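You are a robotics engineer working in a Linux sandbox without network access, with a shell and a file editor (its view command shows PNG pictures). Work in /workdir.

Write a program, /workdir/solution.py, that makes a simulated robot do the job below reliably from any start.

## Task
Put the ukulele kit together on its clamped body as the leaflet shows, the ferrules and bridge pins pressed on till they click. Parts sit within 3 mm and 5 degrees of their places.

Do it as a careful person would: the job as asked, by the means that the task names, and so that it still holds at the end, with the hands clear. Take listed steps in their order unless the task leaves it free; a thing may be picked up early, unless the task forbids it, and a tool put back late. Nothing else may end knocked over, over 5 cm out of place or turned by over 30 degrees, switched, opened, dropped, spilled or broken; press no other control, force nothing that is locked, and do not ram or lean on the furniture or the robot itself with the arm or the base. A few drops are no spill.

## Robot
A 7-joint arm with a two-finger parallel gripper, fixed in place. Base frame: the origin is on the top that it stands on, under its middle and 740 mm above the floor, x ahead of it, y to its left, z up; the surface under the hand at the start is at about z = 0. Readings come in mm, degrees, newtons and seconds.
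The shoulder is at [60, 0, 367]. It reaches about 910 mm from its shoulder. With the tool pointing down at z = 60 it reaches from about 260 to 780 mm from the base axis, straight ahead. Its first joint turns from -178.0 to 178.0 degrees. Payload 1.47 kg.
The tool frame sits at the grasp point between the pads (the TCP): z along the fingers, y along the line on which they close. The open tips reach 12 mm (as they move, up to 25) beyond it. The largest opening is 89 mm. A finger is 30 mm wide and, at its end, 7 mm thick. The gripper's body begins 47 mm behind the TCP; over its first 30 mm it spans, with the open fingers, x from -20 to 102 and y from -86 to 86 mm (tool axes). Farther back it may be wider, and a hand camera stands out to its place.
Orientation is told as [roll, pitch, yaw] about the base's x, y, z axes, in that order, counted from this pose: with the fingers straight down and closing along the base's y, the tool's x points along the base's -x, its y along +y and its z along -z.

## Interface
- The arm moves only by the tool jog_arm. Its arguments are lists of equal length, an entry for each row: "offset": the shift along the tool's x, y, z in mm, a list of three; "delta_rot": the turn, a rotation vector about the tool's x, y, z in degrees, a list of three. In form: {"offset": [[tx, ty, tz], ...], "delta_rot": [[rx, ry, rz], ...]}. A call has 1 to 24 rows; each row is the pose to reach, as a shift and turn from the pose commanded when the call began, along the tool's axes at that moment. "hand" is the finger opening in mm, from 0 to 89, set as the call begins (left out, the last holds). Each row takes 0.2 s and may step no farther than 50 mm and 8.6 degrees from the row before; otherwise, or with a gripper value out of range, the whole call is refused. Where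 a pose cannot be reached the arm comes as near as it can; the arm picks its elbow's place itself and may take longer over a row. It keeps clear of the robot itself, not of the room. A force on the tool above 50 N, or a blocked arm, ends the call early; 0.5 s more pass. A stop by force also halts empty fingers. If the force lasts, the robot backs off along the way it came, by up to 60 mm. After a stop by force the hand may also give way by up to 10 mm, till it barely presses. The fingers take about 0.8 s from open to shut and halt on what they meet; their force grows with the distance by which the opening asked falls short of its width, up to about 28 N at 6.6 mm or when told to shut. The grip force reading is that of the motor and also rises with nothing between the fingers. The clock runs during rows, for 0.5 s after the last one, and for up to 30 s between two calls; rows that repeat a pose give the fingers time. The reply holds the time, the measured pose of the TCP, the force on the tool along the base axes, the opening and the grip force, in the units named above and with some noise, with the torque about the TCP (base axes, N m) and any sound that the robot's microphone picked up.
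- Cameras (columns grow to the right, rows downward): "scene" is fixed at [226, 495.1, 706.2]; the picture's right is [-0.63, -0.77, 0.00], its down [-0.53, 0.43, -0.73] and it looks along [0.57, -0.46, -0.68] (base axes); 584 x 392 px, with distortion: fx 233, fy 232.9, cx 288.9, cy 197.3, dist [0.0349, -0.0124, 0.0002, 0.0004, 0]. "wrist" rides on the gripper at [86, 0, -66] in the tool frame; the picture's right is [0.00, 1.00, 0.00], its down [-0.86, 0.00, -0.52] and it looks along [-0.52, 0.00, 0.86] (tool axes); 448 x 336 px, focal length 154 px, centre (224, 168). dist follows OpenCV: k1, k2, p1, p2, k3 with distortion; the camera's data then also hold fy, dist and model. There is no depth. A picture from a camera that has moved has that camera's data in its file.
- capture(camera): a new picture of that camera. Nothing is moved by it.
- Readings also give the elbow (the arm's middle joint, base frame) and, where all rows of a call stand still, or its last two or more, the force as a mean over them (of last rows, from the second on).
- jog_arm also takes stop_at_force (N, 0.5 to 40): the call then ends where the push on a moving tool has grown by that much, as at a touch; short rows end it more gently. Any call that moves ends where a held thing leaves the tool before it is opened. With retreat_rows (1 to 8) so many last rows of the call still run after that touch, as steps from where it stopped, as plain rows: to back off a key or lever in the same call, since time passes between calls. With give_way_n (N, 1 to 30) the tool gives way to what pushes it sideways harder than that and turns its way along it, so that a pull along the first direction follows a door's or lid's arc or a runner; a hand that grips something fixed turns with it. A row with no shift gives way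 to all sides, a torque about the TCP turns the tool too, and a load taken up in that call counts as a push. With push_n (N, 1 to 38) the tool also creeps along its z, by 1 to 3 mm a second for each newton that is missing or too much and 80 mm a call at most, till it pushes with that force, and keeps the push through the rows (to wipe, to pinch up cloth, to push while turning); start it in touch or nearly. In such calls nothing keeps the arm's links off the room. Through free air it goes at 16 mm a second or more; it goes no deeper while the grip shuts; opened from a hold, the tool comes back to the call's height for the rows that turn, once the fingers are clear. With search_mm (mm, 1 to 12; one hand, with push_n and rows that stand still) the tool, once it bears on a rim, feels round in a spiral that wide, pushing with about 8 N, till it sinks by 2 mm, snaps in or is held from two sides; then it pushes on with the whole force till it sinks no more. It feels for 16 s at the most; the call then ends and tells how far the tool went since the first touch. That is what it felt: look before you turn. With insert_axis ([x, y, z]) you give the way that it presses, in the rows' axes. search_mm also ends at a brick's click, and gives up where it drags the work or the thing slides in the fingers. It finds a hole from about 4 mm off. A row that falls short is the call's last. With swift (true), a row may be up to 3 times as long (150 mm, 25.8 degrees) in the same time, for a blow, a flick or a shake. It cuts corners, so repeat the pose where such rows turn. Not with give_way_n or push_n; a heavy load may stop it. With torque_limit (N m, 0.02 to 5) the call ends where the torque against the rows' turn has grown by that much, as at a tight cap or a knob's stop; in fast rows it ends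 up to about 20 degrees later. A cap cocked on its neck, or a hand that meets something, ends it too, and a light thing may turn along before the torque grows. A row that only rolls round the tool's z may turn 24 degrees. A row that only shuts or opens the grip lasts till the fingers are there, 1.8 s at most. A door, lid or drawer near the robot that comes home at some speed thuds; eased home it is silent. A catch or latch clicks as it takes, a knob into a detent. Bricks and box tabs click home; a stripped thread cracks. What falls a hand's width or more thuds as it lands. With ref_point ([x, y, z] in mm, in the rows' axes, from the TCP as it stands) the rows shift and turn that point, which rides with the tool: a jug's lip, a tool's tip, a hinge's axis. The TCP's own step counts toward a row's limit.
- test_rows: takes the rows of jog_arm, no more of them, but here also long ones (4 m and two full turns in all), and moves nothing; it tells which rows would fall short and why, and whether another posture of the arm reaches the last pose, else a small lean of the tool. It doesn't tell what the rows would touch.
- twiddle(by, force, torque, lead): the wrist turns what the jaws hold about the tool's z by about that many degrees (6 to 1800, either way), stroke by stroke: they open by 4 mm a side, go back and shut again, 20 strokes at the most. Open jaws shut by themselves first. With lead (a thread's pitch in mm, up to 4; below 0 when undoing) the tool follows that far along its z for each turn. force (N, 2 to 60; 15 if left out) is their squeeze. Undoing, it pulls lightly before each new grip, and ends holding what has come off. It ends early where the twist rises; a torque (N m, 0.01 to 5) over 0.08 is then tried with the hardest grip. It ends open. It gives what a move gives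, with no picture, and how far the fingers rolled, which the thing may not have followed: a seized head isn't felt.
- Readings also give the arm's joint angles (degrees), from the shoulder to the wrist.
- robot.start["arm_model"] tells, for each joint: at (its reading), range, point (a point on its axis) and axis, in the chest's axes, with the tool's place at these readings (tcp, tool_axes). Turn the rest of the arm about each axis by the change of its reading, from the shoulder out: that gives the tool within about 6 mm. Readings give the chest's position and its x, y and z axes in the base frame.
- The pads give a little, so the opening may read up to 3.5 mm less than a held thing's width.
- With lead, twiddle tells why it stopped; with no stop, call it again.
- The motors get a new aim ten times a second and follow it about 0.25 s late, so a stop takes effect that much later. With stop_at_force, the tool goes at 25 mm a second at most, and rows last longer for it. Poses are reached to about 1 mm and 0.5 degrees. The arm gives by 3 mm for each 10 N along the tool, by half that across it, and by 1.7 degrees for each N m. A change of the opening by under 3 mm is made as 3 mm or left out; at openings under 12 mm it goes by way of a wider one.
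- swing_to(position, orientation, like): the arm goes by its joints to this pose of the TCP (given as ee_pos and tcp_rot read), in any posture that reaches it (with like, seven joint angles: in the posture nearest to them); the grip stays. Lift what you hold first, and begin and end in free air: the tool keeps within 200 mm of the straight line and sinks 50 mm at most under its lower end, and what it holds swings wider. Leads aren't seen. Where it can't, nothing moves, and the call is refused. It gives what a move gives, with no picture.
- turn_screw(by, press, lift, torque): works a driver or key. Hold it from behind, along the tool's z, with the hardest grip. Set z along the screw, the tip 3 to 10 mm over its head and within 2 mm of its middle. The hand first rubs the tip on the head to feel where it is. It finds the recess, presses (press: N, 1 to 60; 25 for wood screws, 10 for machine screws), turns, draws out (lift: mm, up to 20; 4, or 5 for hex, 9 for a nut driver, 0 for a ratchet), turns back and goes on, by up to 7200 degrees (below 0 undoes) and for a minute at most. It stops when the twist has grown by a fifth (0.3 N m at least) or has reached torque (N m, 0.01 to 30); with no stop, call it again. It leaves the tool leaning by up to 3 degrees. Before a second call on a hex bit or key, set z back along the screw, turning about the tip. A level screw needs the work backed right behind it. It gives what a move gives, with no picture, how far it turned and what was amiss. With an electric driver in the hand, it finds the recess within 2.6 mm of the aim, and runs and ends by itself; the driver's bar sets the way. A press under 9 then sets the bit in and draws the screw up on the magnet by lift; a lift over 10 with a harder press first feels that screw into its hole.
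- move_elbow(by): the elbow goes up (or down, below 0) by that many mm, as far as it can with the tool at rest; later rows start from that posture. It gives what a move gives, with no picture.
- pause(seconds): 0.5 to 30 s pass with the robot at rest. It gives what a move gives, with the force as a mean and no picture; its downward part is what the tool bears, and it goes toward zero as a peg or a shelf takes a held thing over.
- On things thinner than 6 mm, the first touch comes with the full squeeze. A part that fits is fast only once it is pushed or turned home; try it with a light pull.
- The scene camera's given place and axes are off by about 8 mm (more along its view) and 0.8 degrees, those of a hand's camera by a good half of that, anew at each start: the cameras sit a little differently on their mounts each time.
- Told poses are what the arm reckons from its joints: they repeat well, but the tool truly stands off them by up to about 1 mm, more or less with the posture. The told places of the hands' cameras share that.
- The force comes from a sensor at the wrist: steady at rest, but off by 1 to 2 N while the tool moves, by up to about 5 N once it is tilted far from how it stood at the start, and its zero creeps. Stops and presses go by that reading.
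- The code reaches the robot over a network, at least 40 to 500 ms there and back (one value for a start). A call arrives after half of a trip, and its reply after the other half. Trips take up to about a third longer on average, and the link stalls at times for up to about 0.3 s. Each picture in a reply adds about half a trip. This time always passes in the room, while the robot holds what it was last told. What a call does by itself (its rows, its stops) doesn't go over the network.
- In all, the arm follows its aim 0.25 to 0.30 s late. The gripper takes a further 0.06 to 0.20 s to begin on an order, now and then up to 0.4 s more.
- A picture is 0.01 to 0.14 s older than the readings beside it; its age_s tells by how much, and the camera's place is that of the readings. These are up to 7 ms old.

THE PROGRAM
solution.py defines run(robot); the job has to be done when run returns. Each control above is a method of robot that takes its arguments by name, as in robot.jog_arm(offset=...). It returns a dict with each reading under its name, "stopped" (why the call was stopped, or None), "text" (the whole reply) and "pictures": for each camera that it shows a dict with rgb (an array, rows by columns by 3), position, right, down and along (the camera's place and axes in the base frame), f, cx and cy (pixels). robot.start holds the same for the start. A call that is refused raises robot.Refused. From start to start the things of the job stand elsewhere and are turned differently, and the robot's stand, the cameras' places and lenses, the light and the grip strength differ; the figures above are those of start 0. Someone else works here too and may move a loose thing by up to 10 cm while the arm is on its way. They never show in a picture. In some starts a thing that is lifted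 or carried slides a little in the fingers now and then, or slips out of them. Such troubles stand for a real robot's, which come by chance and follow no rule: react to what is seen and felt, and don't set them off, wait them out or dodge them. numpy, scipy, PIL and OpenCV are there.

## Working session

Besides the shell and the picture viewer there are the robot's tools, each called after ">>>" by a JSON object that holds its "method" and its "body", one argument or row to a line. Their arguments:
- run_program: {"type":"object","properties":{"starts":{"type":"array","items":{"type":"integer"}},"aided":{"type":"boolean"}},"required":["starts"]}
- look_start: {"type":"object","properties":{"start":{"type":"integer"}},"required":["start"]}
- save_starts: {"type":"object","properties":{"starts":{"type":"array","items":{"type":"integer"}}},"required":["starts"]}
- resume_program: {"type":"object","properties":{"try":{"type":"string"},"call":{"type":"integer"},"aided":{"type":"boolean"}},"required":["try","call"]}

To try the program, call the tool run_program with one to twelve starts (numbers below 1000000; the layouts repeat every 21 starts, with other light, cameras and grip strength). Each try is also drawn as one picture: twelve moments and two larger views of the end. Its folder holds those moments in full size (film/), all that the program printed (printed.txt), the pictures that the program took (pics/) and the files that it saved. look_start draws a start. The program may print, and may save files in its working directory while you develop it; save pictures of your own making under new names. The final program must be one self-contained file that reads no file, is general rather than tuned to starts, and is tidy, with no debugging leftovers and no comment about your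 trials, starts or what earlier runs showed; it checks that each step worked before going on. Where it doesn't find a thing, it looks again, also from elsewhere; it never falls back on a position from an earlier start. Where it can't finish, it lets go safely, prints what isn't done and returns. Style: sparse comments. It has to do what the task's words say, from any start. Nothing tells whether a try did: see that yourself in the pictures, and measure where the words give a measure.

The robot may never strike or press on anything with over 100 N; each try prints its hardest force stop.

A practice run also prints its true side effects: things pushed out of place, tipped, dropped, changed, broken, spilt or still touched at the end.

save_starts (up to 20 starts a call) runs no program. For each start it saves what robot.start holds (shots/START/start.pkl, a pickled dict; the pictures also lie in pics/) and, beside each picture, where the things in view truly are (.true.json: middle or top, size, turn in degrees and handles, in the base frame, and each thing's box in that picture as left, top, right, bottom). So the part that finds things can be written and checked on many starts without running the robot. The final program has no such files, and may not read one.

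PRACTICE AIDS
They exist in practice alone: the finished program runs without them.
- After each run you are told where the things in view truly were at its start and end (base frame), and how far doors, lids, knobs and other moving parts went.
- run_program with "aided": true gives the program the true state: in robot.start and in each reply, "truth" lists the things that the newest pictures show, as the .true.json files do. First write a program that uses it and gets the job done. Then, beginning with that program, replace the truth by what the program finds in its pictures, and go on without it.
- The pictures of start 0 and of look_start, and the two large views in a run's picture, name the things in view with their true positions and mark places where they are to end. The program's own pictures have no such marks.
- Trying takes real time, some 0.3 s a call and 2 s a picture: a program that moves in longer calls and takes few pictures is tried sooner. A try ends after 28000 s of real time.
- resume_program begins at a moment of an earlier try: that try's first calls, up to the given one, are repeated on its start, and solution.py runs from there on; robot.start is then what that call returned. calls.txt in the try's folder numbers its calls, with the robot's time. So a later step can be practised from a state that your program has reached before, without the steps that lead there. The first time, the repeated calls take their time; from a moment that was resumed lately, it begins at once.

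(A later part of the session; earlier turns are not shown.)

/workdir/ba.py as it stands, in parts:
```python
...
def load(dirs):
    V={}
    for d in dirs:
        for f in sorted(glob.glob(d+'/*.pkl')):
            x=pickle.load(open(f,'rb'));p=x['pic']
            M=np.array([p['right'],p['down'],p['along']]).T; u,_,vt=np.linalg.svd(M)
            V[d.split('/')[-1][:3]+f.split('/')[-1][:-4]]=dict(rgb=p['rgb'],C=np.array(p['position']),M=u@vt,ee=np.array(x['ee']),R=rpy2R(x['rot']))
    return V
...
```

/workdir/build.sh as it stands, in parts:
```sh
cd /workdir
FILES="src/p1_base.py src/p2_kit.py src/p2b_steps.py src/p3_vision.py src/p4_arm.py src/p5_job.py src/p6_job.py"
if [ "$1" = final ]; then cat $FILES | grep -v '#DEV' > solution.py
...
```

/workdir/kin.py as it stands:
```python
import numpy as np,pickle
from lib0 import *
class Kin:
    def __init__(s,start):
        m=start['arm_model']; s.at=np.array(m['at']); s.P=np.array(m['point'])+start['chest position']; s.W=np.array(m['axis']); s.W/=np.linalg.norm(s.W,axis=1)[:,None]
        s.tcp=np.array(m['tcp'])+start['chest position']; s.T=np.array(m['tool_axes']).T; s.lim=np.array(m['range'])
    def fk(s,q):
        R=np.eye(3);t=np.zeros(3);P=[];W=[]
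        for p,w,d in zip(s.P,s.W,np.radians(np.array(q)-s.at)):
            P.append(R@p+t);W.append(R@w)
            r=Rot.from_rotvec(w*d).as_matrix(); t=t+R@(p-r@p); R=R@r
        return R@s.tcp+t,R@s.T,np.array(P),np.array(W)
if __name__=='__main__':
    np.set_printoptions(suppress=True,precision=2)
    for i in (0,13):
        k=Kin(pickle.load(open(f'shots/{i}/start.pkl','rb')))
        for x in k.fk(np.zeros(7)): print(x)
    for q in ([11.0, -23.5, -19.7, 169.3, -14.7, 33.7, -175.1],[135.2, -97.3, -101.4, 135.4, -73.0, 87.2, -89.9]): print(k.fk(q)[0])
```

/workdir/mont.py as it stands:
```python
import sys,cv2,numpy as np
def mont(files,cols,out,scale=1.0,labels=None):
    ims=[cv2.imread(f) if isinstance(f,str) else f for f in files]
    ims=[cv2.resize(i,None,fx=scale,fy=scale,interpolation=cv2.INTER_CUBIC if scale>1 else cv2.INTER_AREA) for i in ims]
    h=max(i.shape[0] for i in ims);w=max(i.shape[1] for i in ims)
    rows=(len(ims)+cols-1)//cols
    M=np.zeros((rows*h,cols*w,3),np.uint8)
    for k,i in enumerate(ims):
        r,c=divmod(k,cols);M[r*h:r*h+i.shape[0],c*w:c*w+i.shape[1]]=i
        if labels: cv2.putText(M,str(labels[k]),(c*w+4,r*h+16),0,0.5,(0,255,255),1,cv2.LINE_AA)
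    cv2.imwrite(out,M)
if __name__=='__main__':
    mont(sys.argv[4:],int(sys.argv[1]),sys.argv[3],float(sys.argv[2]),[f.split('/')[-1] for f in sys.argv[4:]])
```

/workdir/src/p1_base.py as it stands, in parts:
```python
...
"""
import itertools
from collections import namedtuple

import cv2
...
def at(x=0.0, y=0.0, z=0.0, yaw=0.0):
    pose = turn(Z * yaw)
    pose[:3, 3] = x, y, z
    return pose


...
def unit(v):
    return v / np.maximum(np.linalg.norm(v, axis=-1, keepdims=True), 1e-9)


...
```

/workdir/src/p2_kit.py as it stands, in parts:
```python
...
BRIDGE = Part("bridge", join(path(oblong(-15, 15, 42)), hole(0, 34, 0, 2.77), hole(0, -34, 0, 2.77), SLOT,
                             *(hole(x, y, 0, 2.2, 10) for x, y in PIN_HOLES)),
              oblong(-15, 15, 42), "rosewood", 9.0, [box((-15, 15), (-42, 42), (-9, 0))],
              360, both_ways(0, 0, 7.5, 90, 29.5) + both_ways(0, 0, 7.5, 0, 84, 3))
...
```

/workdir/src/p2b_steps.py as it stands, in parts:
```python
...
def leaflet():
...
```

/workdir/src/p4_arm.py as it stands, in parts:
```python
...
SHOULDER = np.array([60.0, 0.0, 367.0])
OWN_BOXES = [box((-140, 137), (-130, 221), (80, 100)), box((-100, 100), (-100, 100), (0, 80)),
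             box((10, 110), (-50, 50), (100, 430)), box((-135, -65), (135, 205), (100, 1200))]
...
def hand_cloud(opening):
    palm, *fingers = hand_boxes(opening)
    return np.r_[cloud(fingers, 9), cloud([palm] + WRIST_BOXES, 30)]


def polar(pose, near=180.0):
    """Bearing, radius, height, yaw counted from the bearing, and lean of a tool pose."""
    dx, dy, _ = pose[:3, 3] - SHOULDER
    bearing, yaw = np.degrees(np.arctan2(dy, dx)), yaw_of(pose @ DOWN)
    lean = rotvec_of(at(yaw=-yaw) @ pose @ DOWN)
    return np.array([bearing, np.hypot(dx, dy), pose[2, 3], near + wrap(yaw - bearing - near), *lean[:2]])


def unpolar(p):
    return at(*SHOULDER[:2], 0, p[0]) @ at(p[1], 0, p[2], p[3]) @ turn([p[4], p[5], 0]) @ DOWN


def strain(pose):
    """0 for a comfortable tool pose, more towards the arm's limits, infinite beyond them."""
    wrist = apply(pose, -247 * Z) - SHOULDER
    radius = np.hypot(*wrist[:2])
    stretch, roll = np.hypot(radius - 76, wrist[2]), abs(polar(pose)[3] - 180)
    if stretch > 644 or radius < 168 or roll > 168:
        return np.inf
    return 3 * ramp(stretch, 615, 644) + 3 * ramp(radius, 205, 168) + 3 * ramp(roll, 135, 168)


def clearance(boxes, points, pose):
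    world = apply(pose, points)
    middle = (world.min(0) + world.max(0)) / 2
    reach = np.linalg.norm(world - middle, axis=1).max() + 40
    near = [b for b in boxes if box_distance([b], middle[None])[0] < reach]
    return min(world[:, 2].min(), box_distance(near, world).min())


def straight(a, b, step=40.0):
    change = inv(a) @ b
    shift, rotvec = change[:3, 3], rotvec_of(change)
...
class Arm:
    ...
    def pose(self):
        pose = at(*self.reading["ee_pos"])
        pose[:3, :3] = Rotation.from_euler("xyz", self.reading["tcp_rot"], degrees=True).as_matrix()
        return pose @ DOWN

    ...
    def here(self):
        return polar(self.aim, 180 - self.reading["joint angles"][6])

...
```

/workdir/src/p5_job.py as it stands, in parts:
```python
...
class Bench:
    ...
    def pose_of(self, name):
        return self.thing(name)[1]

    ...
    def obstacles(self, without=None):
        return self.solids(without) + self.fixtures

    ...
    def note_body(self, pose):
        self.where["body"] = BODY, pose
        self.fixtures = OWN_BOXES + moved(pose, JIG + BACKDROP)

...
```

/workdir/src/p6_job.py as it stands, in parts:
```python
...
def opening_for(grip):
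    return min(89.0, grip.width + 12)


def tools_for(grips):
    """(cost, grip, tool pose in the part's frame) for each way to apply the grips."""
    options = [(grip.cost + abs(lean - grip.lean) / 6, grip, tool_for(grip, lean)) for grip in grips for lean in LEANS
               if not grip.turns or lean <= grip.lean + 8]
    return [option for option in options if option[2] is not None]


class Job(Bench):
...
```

```bash
cd /workdir && python3 - <<'E'
s=open('src/p4_arm.py').read()
a=s.index('def strain(pose):'); b=s.index('def clearance(')
s=s[:a]+'''def strain(pose):
    """0 for a comfortable tool pose, more towards the limits of the elbow-up arm, infinite beyond them."""
    x, y, z = pose[:3, 3] - 247 * pose[:3, 2] - SHOULDER
    radius = math.hypot(x, y)
    stretch = math.hypot(radius - 76, z)
    if stretch > 644 or radius < 168 or stretch < 140:
        return np.inf
    upper = math.atan2(z, radius - 76) + math.acos(min((298 ** 2 + stretch ** 2 - 351 ** 2) / (596 * stretch), 1))
    forearm = math.atan2(z - 298 * math.sin(upper), radius - 76 - 298 * math.cos(upper)) - math.radians(12.7)
    outward, across = np.array([x, y, 0]) / radius, np.array([-y, x, 0]) / radius
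    bend = (342 * math.cos(forearm) + 76) * outward + 342 * math.sin(forearm) * Z
    bend -= (bend @ pose[:3, 2]) * pose[:3, 2]
    size = np.linalg.norm(bend)
    fifth = abs(math.degrees(math.atan2(bend @ across, bend @ np.cross(pose[:3, 2], across))))
    seventh = abs(math.degrees(math.atan2(bend @ pose[:3, 1], bend @ pose[:3, 0])))
    loads = [(stretch - 615) / 29, (205 - radius) / 37, (85 - size) / 45, (fifth - 60) / 40, (seventh - 135) / 33]
    return np.inf if max(loads) > 1 else 3 * sum(max(load, 0) for load in loads)


'''+s[b:]
s=s.replace('''        return polar(self.aim, 180 - self.reading["joint angles"][6])''','''        return polar(self.aim, 180 - self.reading["joint angles"][6] / 2)''')
open('src/p4_arm.py','w').write(s)
s=open('src/p1_base.py').read()
s=s.replace("import itertools\n","import itertools\nimport math\n")
open('src/p1_base.py','w').write(s)
E
cat > t2.py <<'E'
from ol import *
from kin import Kin
k=Kin(pickle.load(open('shots/13/start.pkl','rb')))
src=open('src/p4_arm.py').read(); f=src[src.index('def strain(pose):'):src.index('def clearance(')].replace('def strain','def dbg').replace('    return np.inf if max(loads)','    return round(size),round(fifth),round(seventh)\n    return np.inf if max(loads)')
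exec(f)
for q in ([0,25,0,135,0,20,0],[0,25,0,135,0,20,100],[0,40,0,120,60,50,20],[0,40,0,120,-60,50,150],[0,10,0,165,0,3,0],[0,10,0,165,0,-10,0],[0,10,0,165,20,40,0],[0,60,0,60,30,60,-100],[0,25,0,135,85,40,0]):
    p,R,_,_=k.fk(q); T=np.eye(4); T[:3,:3]=R; T[:3,3]=p
    print(q,polar(T).round(),dbg(T),round(strain(T),2))
for r in (170,200,250,300,400,500,600,700):
    print(r,[[round(strain(unpolar([0,r,z,roll,0,L])),1) for L in (-30,-15,0,15,30,46)] for z,roll in ((30,180),(30,90),(30,120))])
E
python3 t2.py
```

```text
[0, 25, 0, 135, 0, 20, 0] [  0. 437.  68. 180.  -0.  -0.] (193, 0, 0) 0
[0, 25, 0, 135, 0, 20, 100] [  0. 437.  68.  80.   0.  -0.] (193, 0, 100) 0
[0, 40, 0, 120, 60, 50, 20] [ 16. 444.  35.  92.  -4. -42.] (292, 39, 22) 0
[0, 40, 0, 120, -60, 50, 150] [-16. 444.  35.  98.   3.  43.] (292, 39, 148) 1.19
[0, 10, 0, 165, 0, 3, 0] [ -0. 294.  68. 180.  -0.   2.] (98, 0, 0) 0
[0, 10, 0, 165, 0, -10, 0] [ -0. 347.  93. 180.   0.  15.] (43, 0, 0) 2.82
[0, 10, 0, 165, 20, 40, 0] [ 14. 141.  67. 147.  -2. -35.] (221, 12, 0) 0
[0, 60, 0, 60, 30, 60, -100] [  7. 709. 138. 258.   1.  26.] (370, 13, 99) 0
[0, 25, 0, 135, 85, 40, 0] [ 13. 446.  89.  89. -21. -37.] (246, 73, 1) 0.96
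170 [[0, 0, inf, inf, inf, inf], [0.8, inf, inf, inf, 3.0, 2.9], [0, np.float64(1.0), inf, inf, inf, 5.0]]
200 [[0, 0, inf, inf, inf, inf], [0.4, np.float64(2.3), inf, np.float64(5.0), inf, inf], [0, 0, inf, inf, inf, 4.5]]
250 [[0, 0, inf, inf, inf, inf], [0, 0.1, inf, 3.0, inf, inf], [0, 0, inf, inf, inf, 4.5]]
300 [[0, 0, np.float64(1.2), inf, inf, inf], [0, 0, np.float64(1.2), 1.3, 2.8, inf], [0, 0, np.float64(1.2), np.float64(3.8), inf, inf]]
400 [[0, 0, 0, inf, inf, inf], [0, 0, 0, 0, 1.3, 2.2], [0, 0, 0, 0, 3.2, inf]]
500 [[0, 0, 0, np.float64(1.4), inf, inf], [0, 0, 0, 0, 0.1, 1.1], [0, 0, 0, 0, 0.1, 3.0]]
600 [[inf, 0, 0, 0, inf, inf], [0, 0, 0, 0, 0, 0], [0, 0, 0, 0, 0, 0.6]]
700 [[inf, inf, 1.6, 0, np.float64(1.5), inf], [inf, 2.0, 1.6, 2.0, inf, inf], [inf, inf, 1.6, 0, 0, 0]]
```

```bash
cd /workdir && python3 - <<'E'
s=open('src/p4_arm.py').read()
a=s.index('    outward, across = np.array([x, y, 0])'); b=s.index('def clearance(')
s=s[:a]+'''    # Seen along the tool, the elbow should lie towards the base, or else the wrist flips over.
    reach = 342 * math.cos(forearm) + 76
    bend = np.array([x * reach / radius, y * reach / radius, 342 * math.sin(forearm)]) @ pose[:3, :2]
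    across = unit(np.array([-y, x, 0]) @ pose[:3, :2])
    outward = across[::-1] * (-1, 1)
    inward = bend @ outward
    roll = bend + max(40 - inward, 0) * outward
    last_joint = abs(math.degrees(math.atan2(roll[1], roll[0])))
    loads = [(stretch - 615) / 29, (205 - radius) / 37, (85 - inward) / 130, (last_joint - 135) / 33]
    return np.inf if max(loads) > 1 else 3 * sum(max(load, 0) for load in loads)


'''+s[b:]
open('src/p4_arm.py','w').write(s)
E
cat > t2.py <<'E'
from ol import *
import json
for r in (170,200,250,300,400,500,600,700):
    print(r,[np.array([round(strain(unpolar([0,r,z,roll,0,L])),1) for L in (-30,-15,0,15,30,46)]).tolist() for z,roll in ((30,180),(30,90),(30,120))])
class R: pass
def fake(n):
    r=R(); r.start=pickle.load(open(f'shots/{n}/start.pkl','rb')); j=Job(r)
    J=pickle.load(open('jig0.pkl','rb'))[n]; j.note_body(at(J[0],J[1],65.7,J[2])); return j
j=fake(13); j.where['bridge']=BRIDGE,at(172,-10,9,-21); st=[s for s in leaflet() if s.name=='bridge'][0]
seat=j.seat(st); boxes=j.obstacles('bridge')
for c,g,t in tools_for(BRIDGE.grips):
    p=j.pose_of('bridge')@t; h=hand_cloud(opening_for(g)); e=at(z=3)@p
    if strain(p)<np.inf: print(g.yaw,polar(p).round(),round(strain(p),1),round(strain(seat@t),1),[round(clearance([b],h,e)) for b in OWN_BOXES],round(clearance(boxes,h[h[:,2]<-30],e)))
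E
python3 t2.py
```

```text
170 [[0.0, 0.0, inf, inf, inf, inf], [0.9, 4.5, inf, inf, 3.1, 2.9], [0.0, 1.1, inf, inf, inf, 5.9]]
200 [[0.0, 0.0, 2.8, inf, inf, inf], [0.5, 1.9, 2.8, inf, inf, inf], [0.0, 0.5, 2.8, inf, inf, 5.5]]
250 [[0.0, 0.0, 1.3, inf, inf, inf], [0.0, 0.9, 1.3, 3.8, inf, inf], [0.0, 0.0, 1.3, 3.0, inf, inf]]
300 [[0.0, 0.0, 0.4, inf, inf, inf], [0.0, 0.1, 0.4, 1.3, 2.8, inf], [0.0, 0.0, 0.4, 1.8, 4.8, inf]]
400 [[0.0, 0.0, 0.0, 2.1, inf, inf], [0.0, 0.0, 0.0, 0.0, 1.3, 2.2], [0.0, 0.0, 0.0, 0.2, 2.8, 4.4]]
500 [[0.0, 0.0, 0.0, 0.5, inf, inf], [0.0, 0.0, 0.0, 0.0, 0.1, 1.1], [0.0, 0.0, 0.0, 0.0, 0.0, 2.4]]
600 [[inf, 0.0, 0.0, 0.0, 2.4, inf], [0, 0, 0, 0, 0, 0], [0.0, 0.0, 0.0, 0.0, 0.0, 0.2]]
700 [[inf, inf, 1.6, 0.0, 0.5, inf], [inf, 2.0, 1.6, 2.0, inf, inf], [inf, inf, 1.6, 0.0, 0.0, 0.0]]
90 [ -4. 113.  31. 253.   0. -24.] 4.4 0 [-8, 6, 6, 6] -8
90 [ -2. 114.  31. 251.   0. -32.] 0.7 0 [-7, 5, 5, 5] -7
270 [ -4. 113.  31.  73.  -0.  24.] 6.0 0 [-8, 6, 6, 6] -8
270 [ -2. 114.  31.  71.  -0.  32.] 2.9 0.3 [-7, 5, 5, 5] -7
0 [ -4. 108.  19. 163.  -0. -16.] 4.5 0 [1, 6, 6, 6] -6
0 [ -5. 110.  20. 164.  -0. -24.] 0.3 0 [-3, 6, 6, 6] -9
0 [ -5. 112.  21. 164.  -0. -32.] 0 0 [6, 6, 6, 6] -10
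```

```bash
cd /workdir; ls; wc -l src/*; cat build.sh
```

```text
__pycache__
ba.py
body18.pkl
build.sh
dev_survey.py
dev_tail.py
exp1.py
f1.py
f2.py
f3.py
jig0.pkl
kin.py
lg.sh
lib0.py
lib1.py
meas.py
mont.py
neck18.pkl
off.py
ol.py
pics
res.pkl
runs
sc.py
shots
solution.py
src
src_old1
start0
t1.py
t2.py
t_hand.py
t_lathe.py
v
vis.py
  152 src/p1_base.py
  255 src/p2_kit.py
   28 src/p2b_steps.py
  255 src/p3_vision.py
  302 src/p4_arm.py
  245 src/p5_job.py
  411 src/p6_job.py
 1648 total
cd /workdir
FILES="src/p1_base.py src/p2_kit.py src/p2b_steps.py src/p3_vision.py src/p4_arm.py src/p5_job.py src/p6_job.py"
if [ "$1" = final ]; then cat $FILES | grep -v '#DEV' > solution.py
else cat $FILES dev_tail.py > solution.py; echo "ONLY = [${1}]" >> solution.py; fi
python3 -m py_compile solution.py && wc -l solution.py
```

```bash
cd /workdir; cat src/p1_base.py src/p2_kit.py src/p2b_steps.py
```

```text
"""Assembles the soprano ukulele kit in the leaflet's order.

Lengths are in mm and angles in degrees. A pose is a 4 x 4 matrix. Every part has its origin on its
top face. The body's origin is the middle of the sound hole, with x towards the tail.
"""
import itertools
import math
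from collections import namedtuple

import cv2
import numpy as np
from scipy.interpolate import CubicSpline
from scipy.ndimage import gaussian_filter1d
from scipy.spatial.transform import Rotation

X, Y, Z = np.eye(3)


class Trouble(Exception):
    """A step cannot go on as planned."""


class Dropped(Trouble):
    """The held part has left the fingers."""


class Moved(Trouble):
    """A thing is not where it was believed to be."""


class Unreachable(Trouble):
    """The arm finds no way to a pose."""


# ---------------------------------------------------------------- poses

def at(x=0.0, y=0.0, z=0.0, yaw=0.0):
    pose = turn(Z * yaw)
    pose[:3, 3] = x, y, z
    return pose


def turn(rotvec):
    pose = np.eye(4)
    pose[:3, :3] = cv2.Rodrigues(np.radians(np.asarray(rotvec, float)))[0]
    return pose


def twist(six):
    return at(*six[:3]) @ turn(six[3:6])


def inv(pose):
    out = np.eye(4)
    out[:3, :3] = pose[:3, :3].T
    out[:3, 3] = -pose[:3, 3] @ pose[:3, :3]
    return out


def apply(pose, points):
    return np.asarray(points, float) @ pose[:3, :3].T + pose[:3, 3]


def rotvec_of(pose):
    return Rotation.from_matrix(pose[:3, :3]).as_rotvec(degrees=True)


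def yaw_of(pose):
    return np.degrees(np.arctan2(pose[1, 0] - pose[0, 1], pose[0, 0] + pose[1, 1]))


def tilt_of(pose):
    return np.degrees(np.arccos(np.clip(pose[2, 2], -1, 1)))


def levelled(pose):
    return at(*pose[:3, 3], yaw_of(pose))


def level_about(pose, point):
    return at(*apply(pose, point), yaw_of(pose)) @ at(*-np.array(point, float))


def gap(a, b):
    """Distance and angle between two poses."""
    step = inv(a) @ b
    return np.linalg.norm(step[:3, 3]), np.linalg.norm(rotvec_of(step))


def wrap(angle):
    return (angle + 180) % 360 - 180


def unit(v):
    return v / np.maximum(np.linalg.norm(v, axis=-1, keepdims=True), 1e-9)


def ramp(value, low, high):
    return np.clip((value - low) / (high - low), 0, 1)


Box = namedtuple("Box", "pose half")


def box(x, y, z, pose=np.eye(4)):
    spans = np.array([x, y, z], float)
    return Box(pose @ at(*spans.mean(1)), np.abs(spans[:, 1] - spans[:, 0]) / 2)


def moved(pose, boxes):
    return [Box(pose @ b.pose, b.half) for b in boxes]


def box_distance(boxes, points):
    """Signed distance from each point to the nearest box."""
    nearest = np.full(len(points), np.inf)
    for b in boxes:
        out = np.abs((points - b.pose[:3, 3]) @ b.pose[:3, :3]) - b.half
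        nearest = np.minimum(nearest, np.linalg.norm(np.maximum(out, 0), axis=1) + np.minimum(out.max(1), 0))
    return nearest


def hidden_by(boxes, eye, points):
    hidden = np.zeros(len(points), bool)
    for b in boxes:
        start = apply(inv(b.pose), eye)
        way = apply(inv(b.pose), points) - start + 1e-9
        near, far = (-b.half - start) / way, (b.half - start) / way
        enter, leave = np.minimum(near, far).max(1), np.maximum(near, far).min(1)
        hidden |= (enter < leave) & (enter < 1) & (leave > 0)
    return hidden


# ---------------------------------------------------------------- the gripper

DOWN = turn(Y * 180)


def tip_depth(opening):
    """How far the fingertips reach beyond the TCP."""
    return np.interp(opening, [0, 8, 20, 30, 40, 60, 75, 89], [24.7, 25.2, 25.5, 25.2, 24.3, 21.0, 17.2, 12.3])


def hand_boxes(opening, grow=0.0):
    tip, half = tip_depth(opening), opening / 2
    boxes = [box((-40, 40), (-56, 56), (-150, -47))]
    for side in (1, -1):
        boxes += [box((-15, 15), (side * half, side * (half + 7)), (tip - 22, tip)),
                  box((-15, 15), (side * half, side * (half + 12)), (tip - 40, tip - 22)),
                  box((-18, 18), (side * half, side * (half + 37)), (tip - 75, tip - 40))]
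    return [Box(b.pose, b.half + grow) for b in boxes]


# ---------------------------------------------------------------- edge models of the kit

EITHER, DARKER, LIGHTER = 0, 1, -1
# An edge sample lies between a face and a wall. It shows where just one of them is turned to the
# camera; a rim shows whenever its face does. A radius makes it the flank of a cylinder.
EDGE = np.dtype([("point", float, 3), ("along", float, 3), ("face", float, 3), ("wall", float, 3),
                 ("beyond", int), ("rim", bool), ("radius", float)])


def edges(point, along, wall, face=Z, beyond=EITHER, rim=False, radius=0.0):
    out = np.zeros(len(point), EDGE)
    for name, value in zip(EDGE.names, (point, along, face, wall, beyond, rim, radius)):
        out[name] = value
    return out


def join(*groups):
    return np.concatenate(groups)


def mirrored(*groups):
    half = join(*groups)
    other = half.copy()
    for name in ("point", "along", "face", "wall"):
        other[name][:, 1] *= -1
    return join(half, other)


def placed(pose, group):
    out = group.copy()
    out["point"] = apply(pose, group["point"])
    for name in ("along", "face", "wall"):
        out[name] = group[name] @ pose[:3, :3].T
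    return out


def line(a, b, step):
    a, b = np.array(a, float), np.array(b, float)
    length = np.linalg.norm(b - a)
    end = min(0.3, 1.5 / length)
    return a + np.outer(np.linspace(end, 1 - end, max(2, int(length / step))), b - a)


def path(corners, z=0.0, step=3.0, **kind):
    """Level edges with the part on their left."""
    out = []
    for a, b in zip(corners, corners[1:]):
        along = unit(np.array([b[0] - a[0], b[1] - a[1], 0.0]))
        out.append(edges(line((*a, z), (*b, z), step), along, np.cross(along, Z), **kind))
    return join(*out)


def oblong(x0, x1, half):
    return [(x0, -half), (x1, -half), (x1, half), (x0, half), (x0, -half)]


def disc(radius, count=24):
    angle = np.linspace(0, 2 * np.pi, count + 1)
    return radius * np.c_[np.cos(angle), np.sin(angle)]


def ring(x, y, z, radius, count, inward=False, **kind):
    out = np.c_[disc(1, count)[:-1], np.zeros(count)]
    return edges(out * radius + (x, y, z), np.cross(Z, out), -out if inward else out, **kind)


def hole(x, y, z, radius, count=12):
    return ring(x, y, z, radius, count, inward=True, beyond=DARKER, rim=True)


def flanks(x, y, heights, radius, **kind):
    points = [(x, y, z) for z in heights]
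    return join(*(edges(points, Z, X, radius=side * radius, **kind) for side in (1, -1)))


def peg(x, y, heights, radius, count=12, **kind):
    low, high = heights
    return join(ring(x, y, high, radius, count, **kind), ring(x, y, low, radius, count, face=-Z, **kind),
                flanks(x, y, np.linspace(low, high, 6)[1:-1], radius, **kind))


def lathe(profile, count=16):
    """The outline of a turned part; its (radius, z) profile runs from the top down."""
    profile = np.array(profile, float)
    normals = unit(np.diff(profile, axis=0))[:, ::-1] * (-1, 1)
    out = np.c_[disc(1, count)[:-1], np.zeros(count)]
    groups = [edges(out * r + Z * z, np.cross(Z, out), out * b[0] + Z * b[1], face=out * a[0] + Z * a[1])
              for (r, z), a, b in zip(profile[1:-1], normals, normals[1:])]
    for a, b, normal in zip(profile, profile[1:], normals):
        if normal[0] > 0.95:
            groups += [flanks(0, 0, [z], r) for r, z in np.linspace(a, b, int((a[1] - b[1]) / 1.5) + 2)[1:-1]]
    return join(*groups)


def block(half_x, half_y, height, step, **kind):
    corners = oblong(-half_x, half_x, half_y)
    uprights = [edges(line((x, y, 0), (x, y, -height), step), Z, np.sign(y) * Y, face=np.sign(x) * X, **kind)
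                for x, y in corners[:4]]
    return join(path(corners, 0, step, **kind), path(corners, -height, step, face=-Z, **kind), *uprights)


def body_outline():
    """Half of the soundboard's outline, from the tail to the mortise."""
    angles = [0, 8, 16, 25, 33, 41, 50, 60, 72, 85, 100, 115, 128, 138, 146, 153, 160, 167, 174, 180]
    radii = [117.4, 118.2, 119.9, 121.8, 121.5, 118.1, 110.0, 97.7, 79.8, 64.0, 55.6, 56.9, 68.3, 91.9,
             109.1, 117.2, 120.0, 120.1, 119.4, 118.9]
    angle = np.arange(0.5, 174, 1.5)
    radius = CubicSpline(angles, radii, bc_type="clamped")(angle)
    return np.c_[47 + radius * np.cos(np.radians(angle)), radius * np.sin(np.radians(angle))]


def both_sides(half):
    return np.r_[half, np.array(half)[::-1] * (1, -1)]


def body_edges():
    points = np.pad(body_outline(), ((0, 0), (0, 1)))
    along = unit(np.gradient(points, axis=0))
    return mirrored(edges(points, along, np.cross(along, Z), beyond=DARKER, rim=True))


def body_slabs():
    x, y = body_outline().T
    cuts = [-72, -62, -48, 10, 40, 60, 80, 130, 148, 158, 165]
    halves = [y[(x > a - 1) & (x < b + 1)].max() for a, b in zip(cuts, cuts[1:])]
    return [box((a, b), (-half, half), (-66, 0)) for a, b, half in zip(cuts, cuts[1:], halves)]


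# ---------------------------------------------------------------- the parts

# The pads meet the part at x, y and reach depth below its top. The camera is on the side of yaw,
# and the pads' middle lies aside of the part in that direction. lean tips the camera up.
Grip = namedtuple("Grip", "x y depth yaw width aside cost lean turns", defaults=(0, 0, 0, False))
# outline is the footprint for the coarse search and lies_at the height of the origin in the kit.
# The part is the same again after a turn of symmetry.
Part = namedtuple("Part", "name edges outline tone lies_at boxes symmetry grips", defaults=(360, ()))
ALL_ROUND = range(0, 360, 30)


def both_ways(x, y, depth, yaw, width, cost=0):
    return [Grip(x, y, depth, yaw + half, width, 0, cost) for half in (0, 180)]


MORTISE = mirrored(path([(-72.5, 7.42), (-55.02, 11.46), (-55.02, 0)], step=2, beyond=DARKER, rim=True))
SOUND_HOLE = hole(0, 0, 0, 22.9, 40)
BODY_DOWELS = join(*(flanks(107.1, y, np.arange(1, 6, 0.7), 2.5) for y in (34, -34)))
BODY = Part("body", join(body_edges(), MORTISE, SOUND_HOLE), both_sides(body_outline()), "spruce", 65.7, body_slabs())
JIG = [box((-70, 177), (-91, 91), (-66, -56.7)), box((-375, -70), (-40, 40), (-66, -56.7)),
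       box((8, 42), (-87, 87), (-66, -35)), box((-372, -350), (-32, 32), (-66, -18))]

POSTS = [(x, y) for x in (-263.6, -221.5) for y in (17.1, -17.1)]
HEAD_TOP, POST_TOP = -7.0, 8.2
HEAD_HALF = [(-185, 19), (-197.3, 28), (-287.5, 31), (-296.5, 23), (-296.5, 0)]
HEAD = join(mirrored(path(HEAD_HALF, HEAD_TOP, 2.5)),
            *(ring(x, y, POST_TOP, 2.25, 10, beyond=DARKER, rim=True) for x, y in POSTS))
SHAFT = join(mirrored(path([(0, 21.5), (-178, 17.4)])),
             *(peg(x, 0, (0, 3), 2.45, 16, beyond=DARKER) for x in (-26.3, -126.3)))
HEEL = mirrored(path([(17, 0), (17, 11), (0, 7), (0, 21.5)], step=2))
NECK = Part("neck", join(HEAD, SHAFT, HEEL), both_sides([(17, 11), (0, 7), (0, 21.5), (-178, 17.4)] + HEAD_HALF),
            "mahogany", 46.1,
            [box((0, 17), (-11, 11), (-40, 0)), box((-30, 0), (-21, 21), (-40, 0)),
             box((-185, -30), (-19, 19), (-20, 0)), box((-297, -185), (-30, 30), (-20, HEAD_TOP)),
             box((-275, -210), (-49, 49), (-30, -20)),
             *(box((x - 2.5, x + 2.5), (y - 2.5, y + 2.5), (HEAD_TOP, POST_TOP)) for x, y in POSTS)],
            360, [Grip(-105, 0, 12, 0, 38.7), Grip(-105, 0, 12, 180, 38.7, cost=6)])

BOARD_CORNERS = [(-104.5, -17.5), (104.5, -22.4), (104.5, 22.4), (-104.5, 17.5), (-104.5, -17.5)]
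BOARD_HOLES = join(hole(-58.6, 0, 0, 2.65, 16), hole(41.4, 0, 0, 2.65, 16))
FRETS = join(*(path([(x + 0.7 * side, -15 * side), (x + 0.7 * side, 15 * side)], 0.9, 6, beyond=DARKER, rim=True)
               for x in 240.5 - 345 * 2 ** (-np.arange(1, 16) / 12) for side in (1, -1)))
FRETBOARD = Part("fretboard", join(path(BOARD_CORNERS), BOARD_HOLES, FRETS), BOARD_CORNERS, "rosewood", 16.6,
                 [box((-104, 104), (-21, 21), (-4.5, 0))], 360, both_ways(-8.6, 0, 3.7, 0, 40))

PIN_HOLES = [(7.0, y) for y in (21, 7, -7, -21)]
SLOT = path(oblong(-9.35, -5.6, 27.5)[::-1], step=2.5, beyond=DARKER, rim=True)
BRIDGE = Part("bridge", join(path(oblong(-15, 15, 42)), hole(0, 34, 0, 2.77), hole(0, -34, 0, 2.77), SLOT,
                             *(hole(x, y, 0, 2.2, 10) for x, y in PIN_HOLES)),
              oblong(-15, 15, 42), "rosewood", 9.0, [box((-15, 15), (-42, 42), (-9, 0))],
              360, both_ways(0, 0, 7.5, 90, 29.5) + both_ways(0, 0, 7.5, 0, 84, 3))

ROSETTE = Part("rosette", join(ring(0, 0, 0, 26.85, 60), ring(0, 0, -5, 26.85, 60, face=-Z)), disc(27), "maple",
               11.6, [box((-25, 25), (-10, 10), (-11.6, 0), at(yaw=yaw)) for yaw in range(0, 180, 45)],
               30, both_ways(0, 0, 4, 0, 53.8))

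NUT = Part("nut", block(2.95, 17.45, 10.2, 1.5), oblong(-2.95, 2.95, 17.45), "bone", 10.2,
           [box((-3, 3), (-17.5, 17.5), (-10.2, 0))], 180, both_ways(0, 0, 4.5, 90, 5.9))
SADDLE = Part("saddle", block(1.5, 26.9, 12, 1.5), oblong(-1.5, 1.5, 26.9), "bone", 12.0,
              [box((-1.5, 1.5), (-27, 27), (-12, 0))], 180,
              [Grip(0, 0, 5.3, 0, 53.8, -7), Grip(0, 0, 5.3, 180, 53.8, 7), *both_ways(0, 0, 5.3, 0, 53.8, 2)])
FERRULE = Part("ferrule", join(lathe([(0, 0), (5.4, 0), (6.6, -1.5), (6.6, -9), (0, -9)], 20), hole(0, 0, 0, 3.1, 16),
                               ring(0, 0, -9, 3.1, 16, inward=True, face=-Z, beyond=DARKER, rim=True)),
               disc(6.8), "brass", 9.0, [box((-6.2, 6.2), (-6.2, 6.2), (-9, 0))],
               15, [Grip(0, 0, 6.8, yaw, 13.6) for yaw in ALL_ROUND])
PIN = Part("bridge pin", join(lathe([(0, 0), (2.9, 0), (4, -1.5), (4, -9)]), hole(0, 0, 0, 1.5, 8),
                              lathe([(2, -13), (2, -17.3), (1.4, -18.3), (0, -18.3)])),
           disc(4.15), "bone", 18.5, [box((-4, 4), (-4, 4), (-9.5, 0)), box((-1.5, 1.5), (-1.5, 1.5), (-18.5, -9.5))],
           15, [Grip(0, 0, 7, 90, 8.3, -8), Grip(0, 0, 7, 270, 8.3, 8)])

INSET = path(oblong(46, 108, 36), 3.3, beyond=LIGHTER)
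HOLDER = Part("parts holder", join(path(oblong(-114, 114, 42)), INSET), oblong(-114, 114, 42), "beech", 13.0,
              [box((-114, 114), (-42, 42), (-13, 0)), box((46, 108), (-36, 36), (0, 3.3))])
IN_HOLDER = {"ferrule": [at(x, y, 9.1) for x in (-18, 18) for y in (20, -20)],
             "bridge pin": [at(x, y, 10.3) for x in (-58, -94) for y in (20, -20)],
             "nut": [at(58, 0, 10.2)], "saddle": [at(96, 0, 12)]}
# The neck and the fretboard lie on rests, which stay behind.
RESTS = {"neck": [box((-305, 22), (-25, 25), (-46, -40)), box((-305, -255), (-25, 25), (-40, -18))],
         "fretboard": [box((-75, 75), (-16, 16), (-16.6, -4.6))]}


def middle_of(part):
    return np.r_[(np.min(part.outline, 0) + np.max(part.outline, 0)) / 2, 0]


def length_of(part):
    return np.ptp(part.outline, axis=0).max()


def depth_of(part):
    return max(b.half[2] - b.pose[2, 3] for b in part.boxes)


def side_lie(part):
    """The upright part's frame as seen from the fallen one's, whose x runs from its top to its foot."""
    return at(z=-np.max(part.outline, 0)[0]) @ turn(Y * -90)


def fallen(part, pinch):
    """The part on its side. To be turned upright, its top is pinched by the pads' rear corner."""
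    thickness, width = np.ptp(part.outline, axis=0)
    depth, height = thickness - 0.6, depth_of(part)
    grips = [Grip(pinch / 2, 0, depth, 180, width, 15 - pinch / 2, turns=True)]
    for yaw, aside in itertools.product((0, 180), (0, 10, -10)):
        grips += [Grip(pinch / 2, 0, depth, yaw, width, aside, 8), Grip(height / 2, 0, depth, yaw + 90, height, aside, 9)]
    return Part(part.name, placed(side_lie(part), part.edges), oblong(0, height, width / 2), part.tone, thickness,
                moved(side_lie(part), part.boxes), 360, grips)


FALLEN = {part.name: fallen(part, pinch) for part, pinch in ((FERRULE, 9), (PIN, 10), (NUT, 4.5), (SADDLE, 4.5))}
UPSIDE_DOWN = FERRULE._replace(edges=placed(at(z=-9) @ turn(X * 180), FERRULE.edges),
                               grips=[Grip(0, 0, 8.3, 0, 13.6, 8, 0, -8, True), Grip(0, 0, 6.8, 0, 13.6, cost=8)])


def tool_for(grip, lean=0.0):
    """The tool's pose in the part's frame, or None if the pads would pass over the part."""
    tool = at(yaw=grip.yaw + 180) @ turn(Y * lean) @ DOWN
    tip = tip_depth(grip.width)
    along = -grip.aside if grip.aside else -np.clip(0.6 * lean, -9, 9)
    tool[:3, 3] = np.array([grip.x, grip.y, 0]) - apply(tool, (along, 0, tip))
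    overhang = -apply(tool, [(15, 0, tip), (-15, 0, tip)])[:, 2].min()
    if overhang > 0.65 * grip.depth > 0 or grip.depth <= 0 and overhang > 2.5:
        return None
    return at(z=overhang - grip.depth) @ tool


# ---------------------------------------------------------------- the leaflet's steps

# The seat is told in the frame of the base, where the socket's edges show it. The part meets the base
# at entry above the seat, and is in once it is below loose. peek is the tool's shift that bares the
# socket, and rim the one that puts the part beside it. With presses the fingertips push it home.
Step = namedtuple("Step", "name part base seat socket entry loose peek rim presses clicks", defaults=(False,))


def leaflet():
    steps = [Step("neck", NECK, "body", at(-72.6), BODY.edges, 40, 6, (40, 55), None, both_ways(-4, 0, 0, 0, 0))]
    for k, (x, y) in enumerate(POSTS):
        steps.append(Step(f"ferrule {k + 1}", FERRULE, "neck", at(x, y, HEAD_TOP + 9), HEAD, POST_TOP - HEAD_TOP, 7,
                          (-60, 0), (0, 5), [Grip(0, 0, 0, yaw, 9) for yaw in ALL_ROUND], True))
    steps += [
        Step("fretboard", FRETBOARD, "neck", at(-67.7, 0, 4.5), NECK.edges, 4, 2, (0, 50), None,
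             both_ways(-8.6, 0, -1.2, 0, 0)),
        Step("nut", NUT, "fretboard", at(-107.7, 0, 5.7), FRETBOARD.edges, 4.5, 2, (-60, 0), (0, 5),
             both_ways(0, 0, 0, 90, 0)),
        Step("rosette", ROSETTE, "body", at(0, 0, 5), BODY.edges, 6.6, 3, (-70, 0), (0, 5), both_ways(0, 0, 0, 0, 0)),
        Step("bridge", BRIDGE, "body", at(107.1, 0, 9), join(BODY.edges, BODY_DOWELS), 8, 3, (0, 40), None,
             both_ways(0, 0, 0, 90, 0))]
    for k, (x, y) in enumerate(PIN_HOLES):
        steps.append(Step(f"bridge pin {k + 1}", PIN, "bridge", at(x, y, 9.5), BRIDGE.edges, 9, 7.3, (-60, 0), (0, 5),
                          [grip._replace(depth=0, width=0) for grip in PIN.grips], True))
    steps.append(Step("saddle", SADDLE, "bridge", at(-7.47, 0, 6.5), BRIDGE.edges, 5.5, 3, (-60, 0), (6, 0),
                      both_ways(-2, 0, 0, 90, 0)))
    return steps
```

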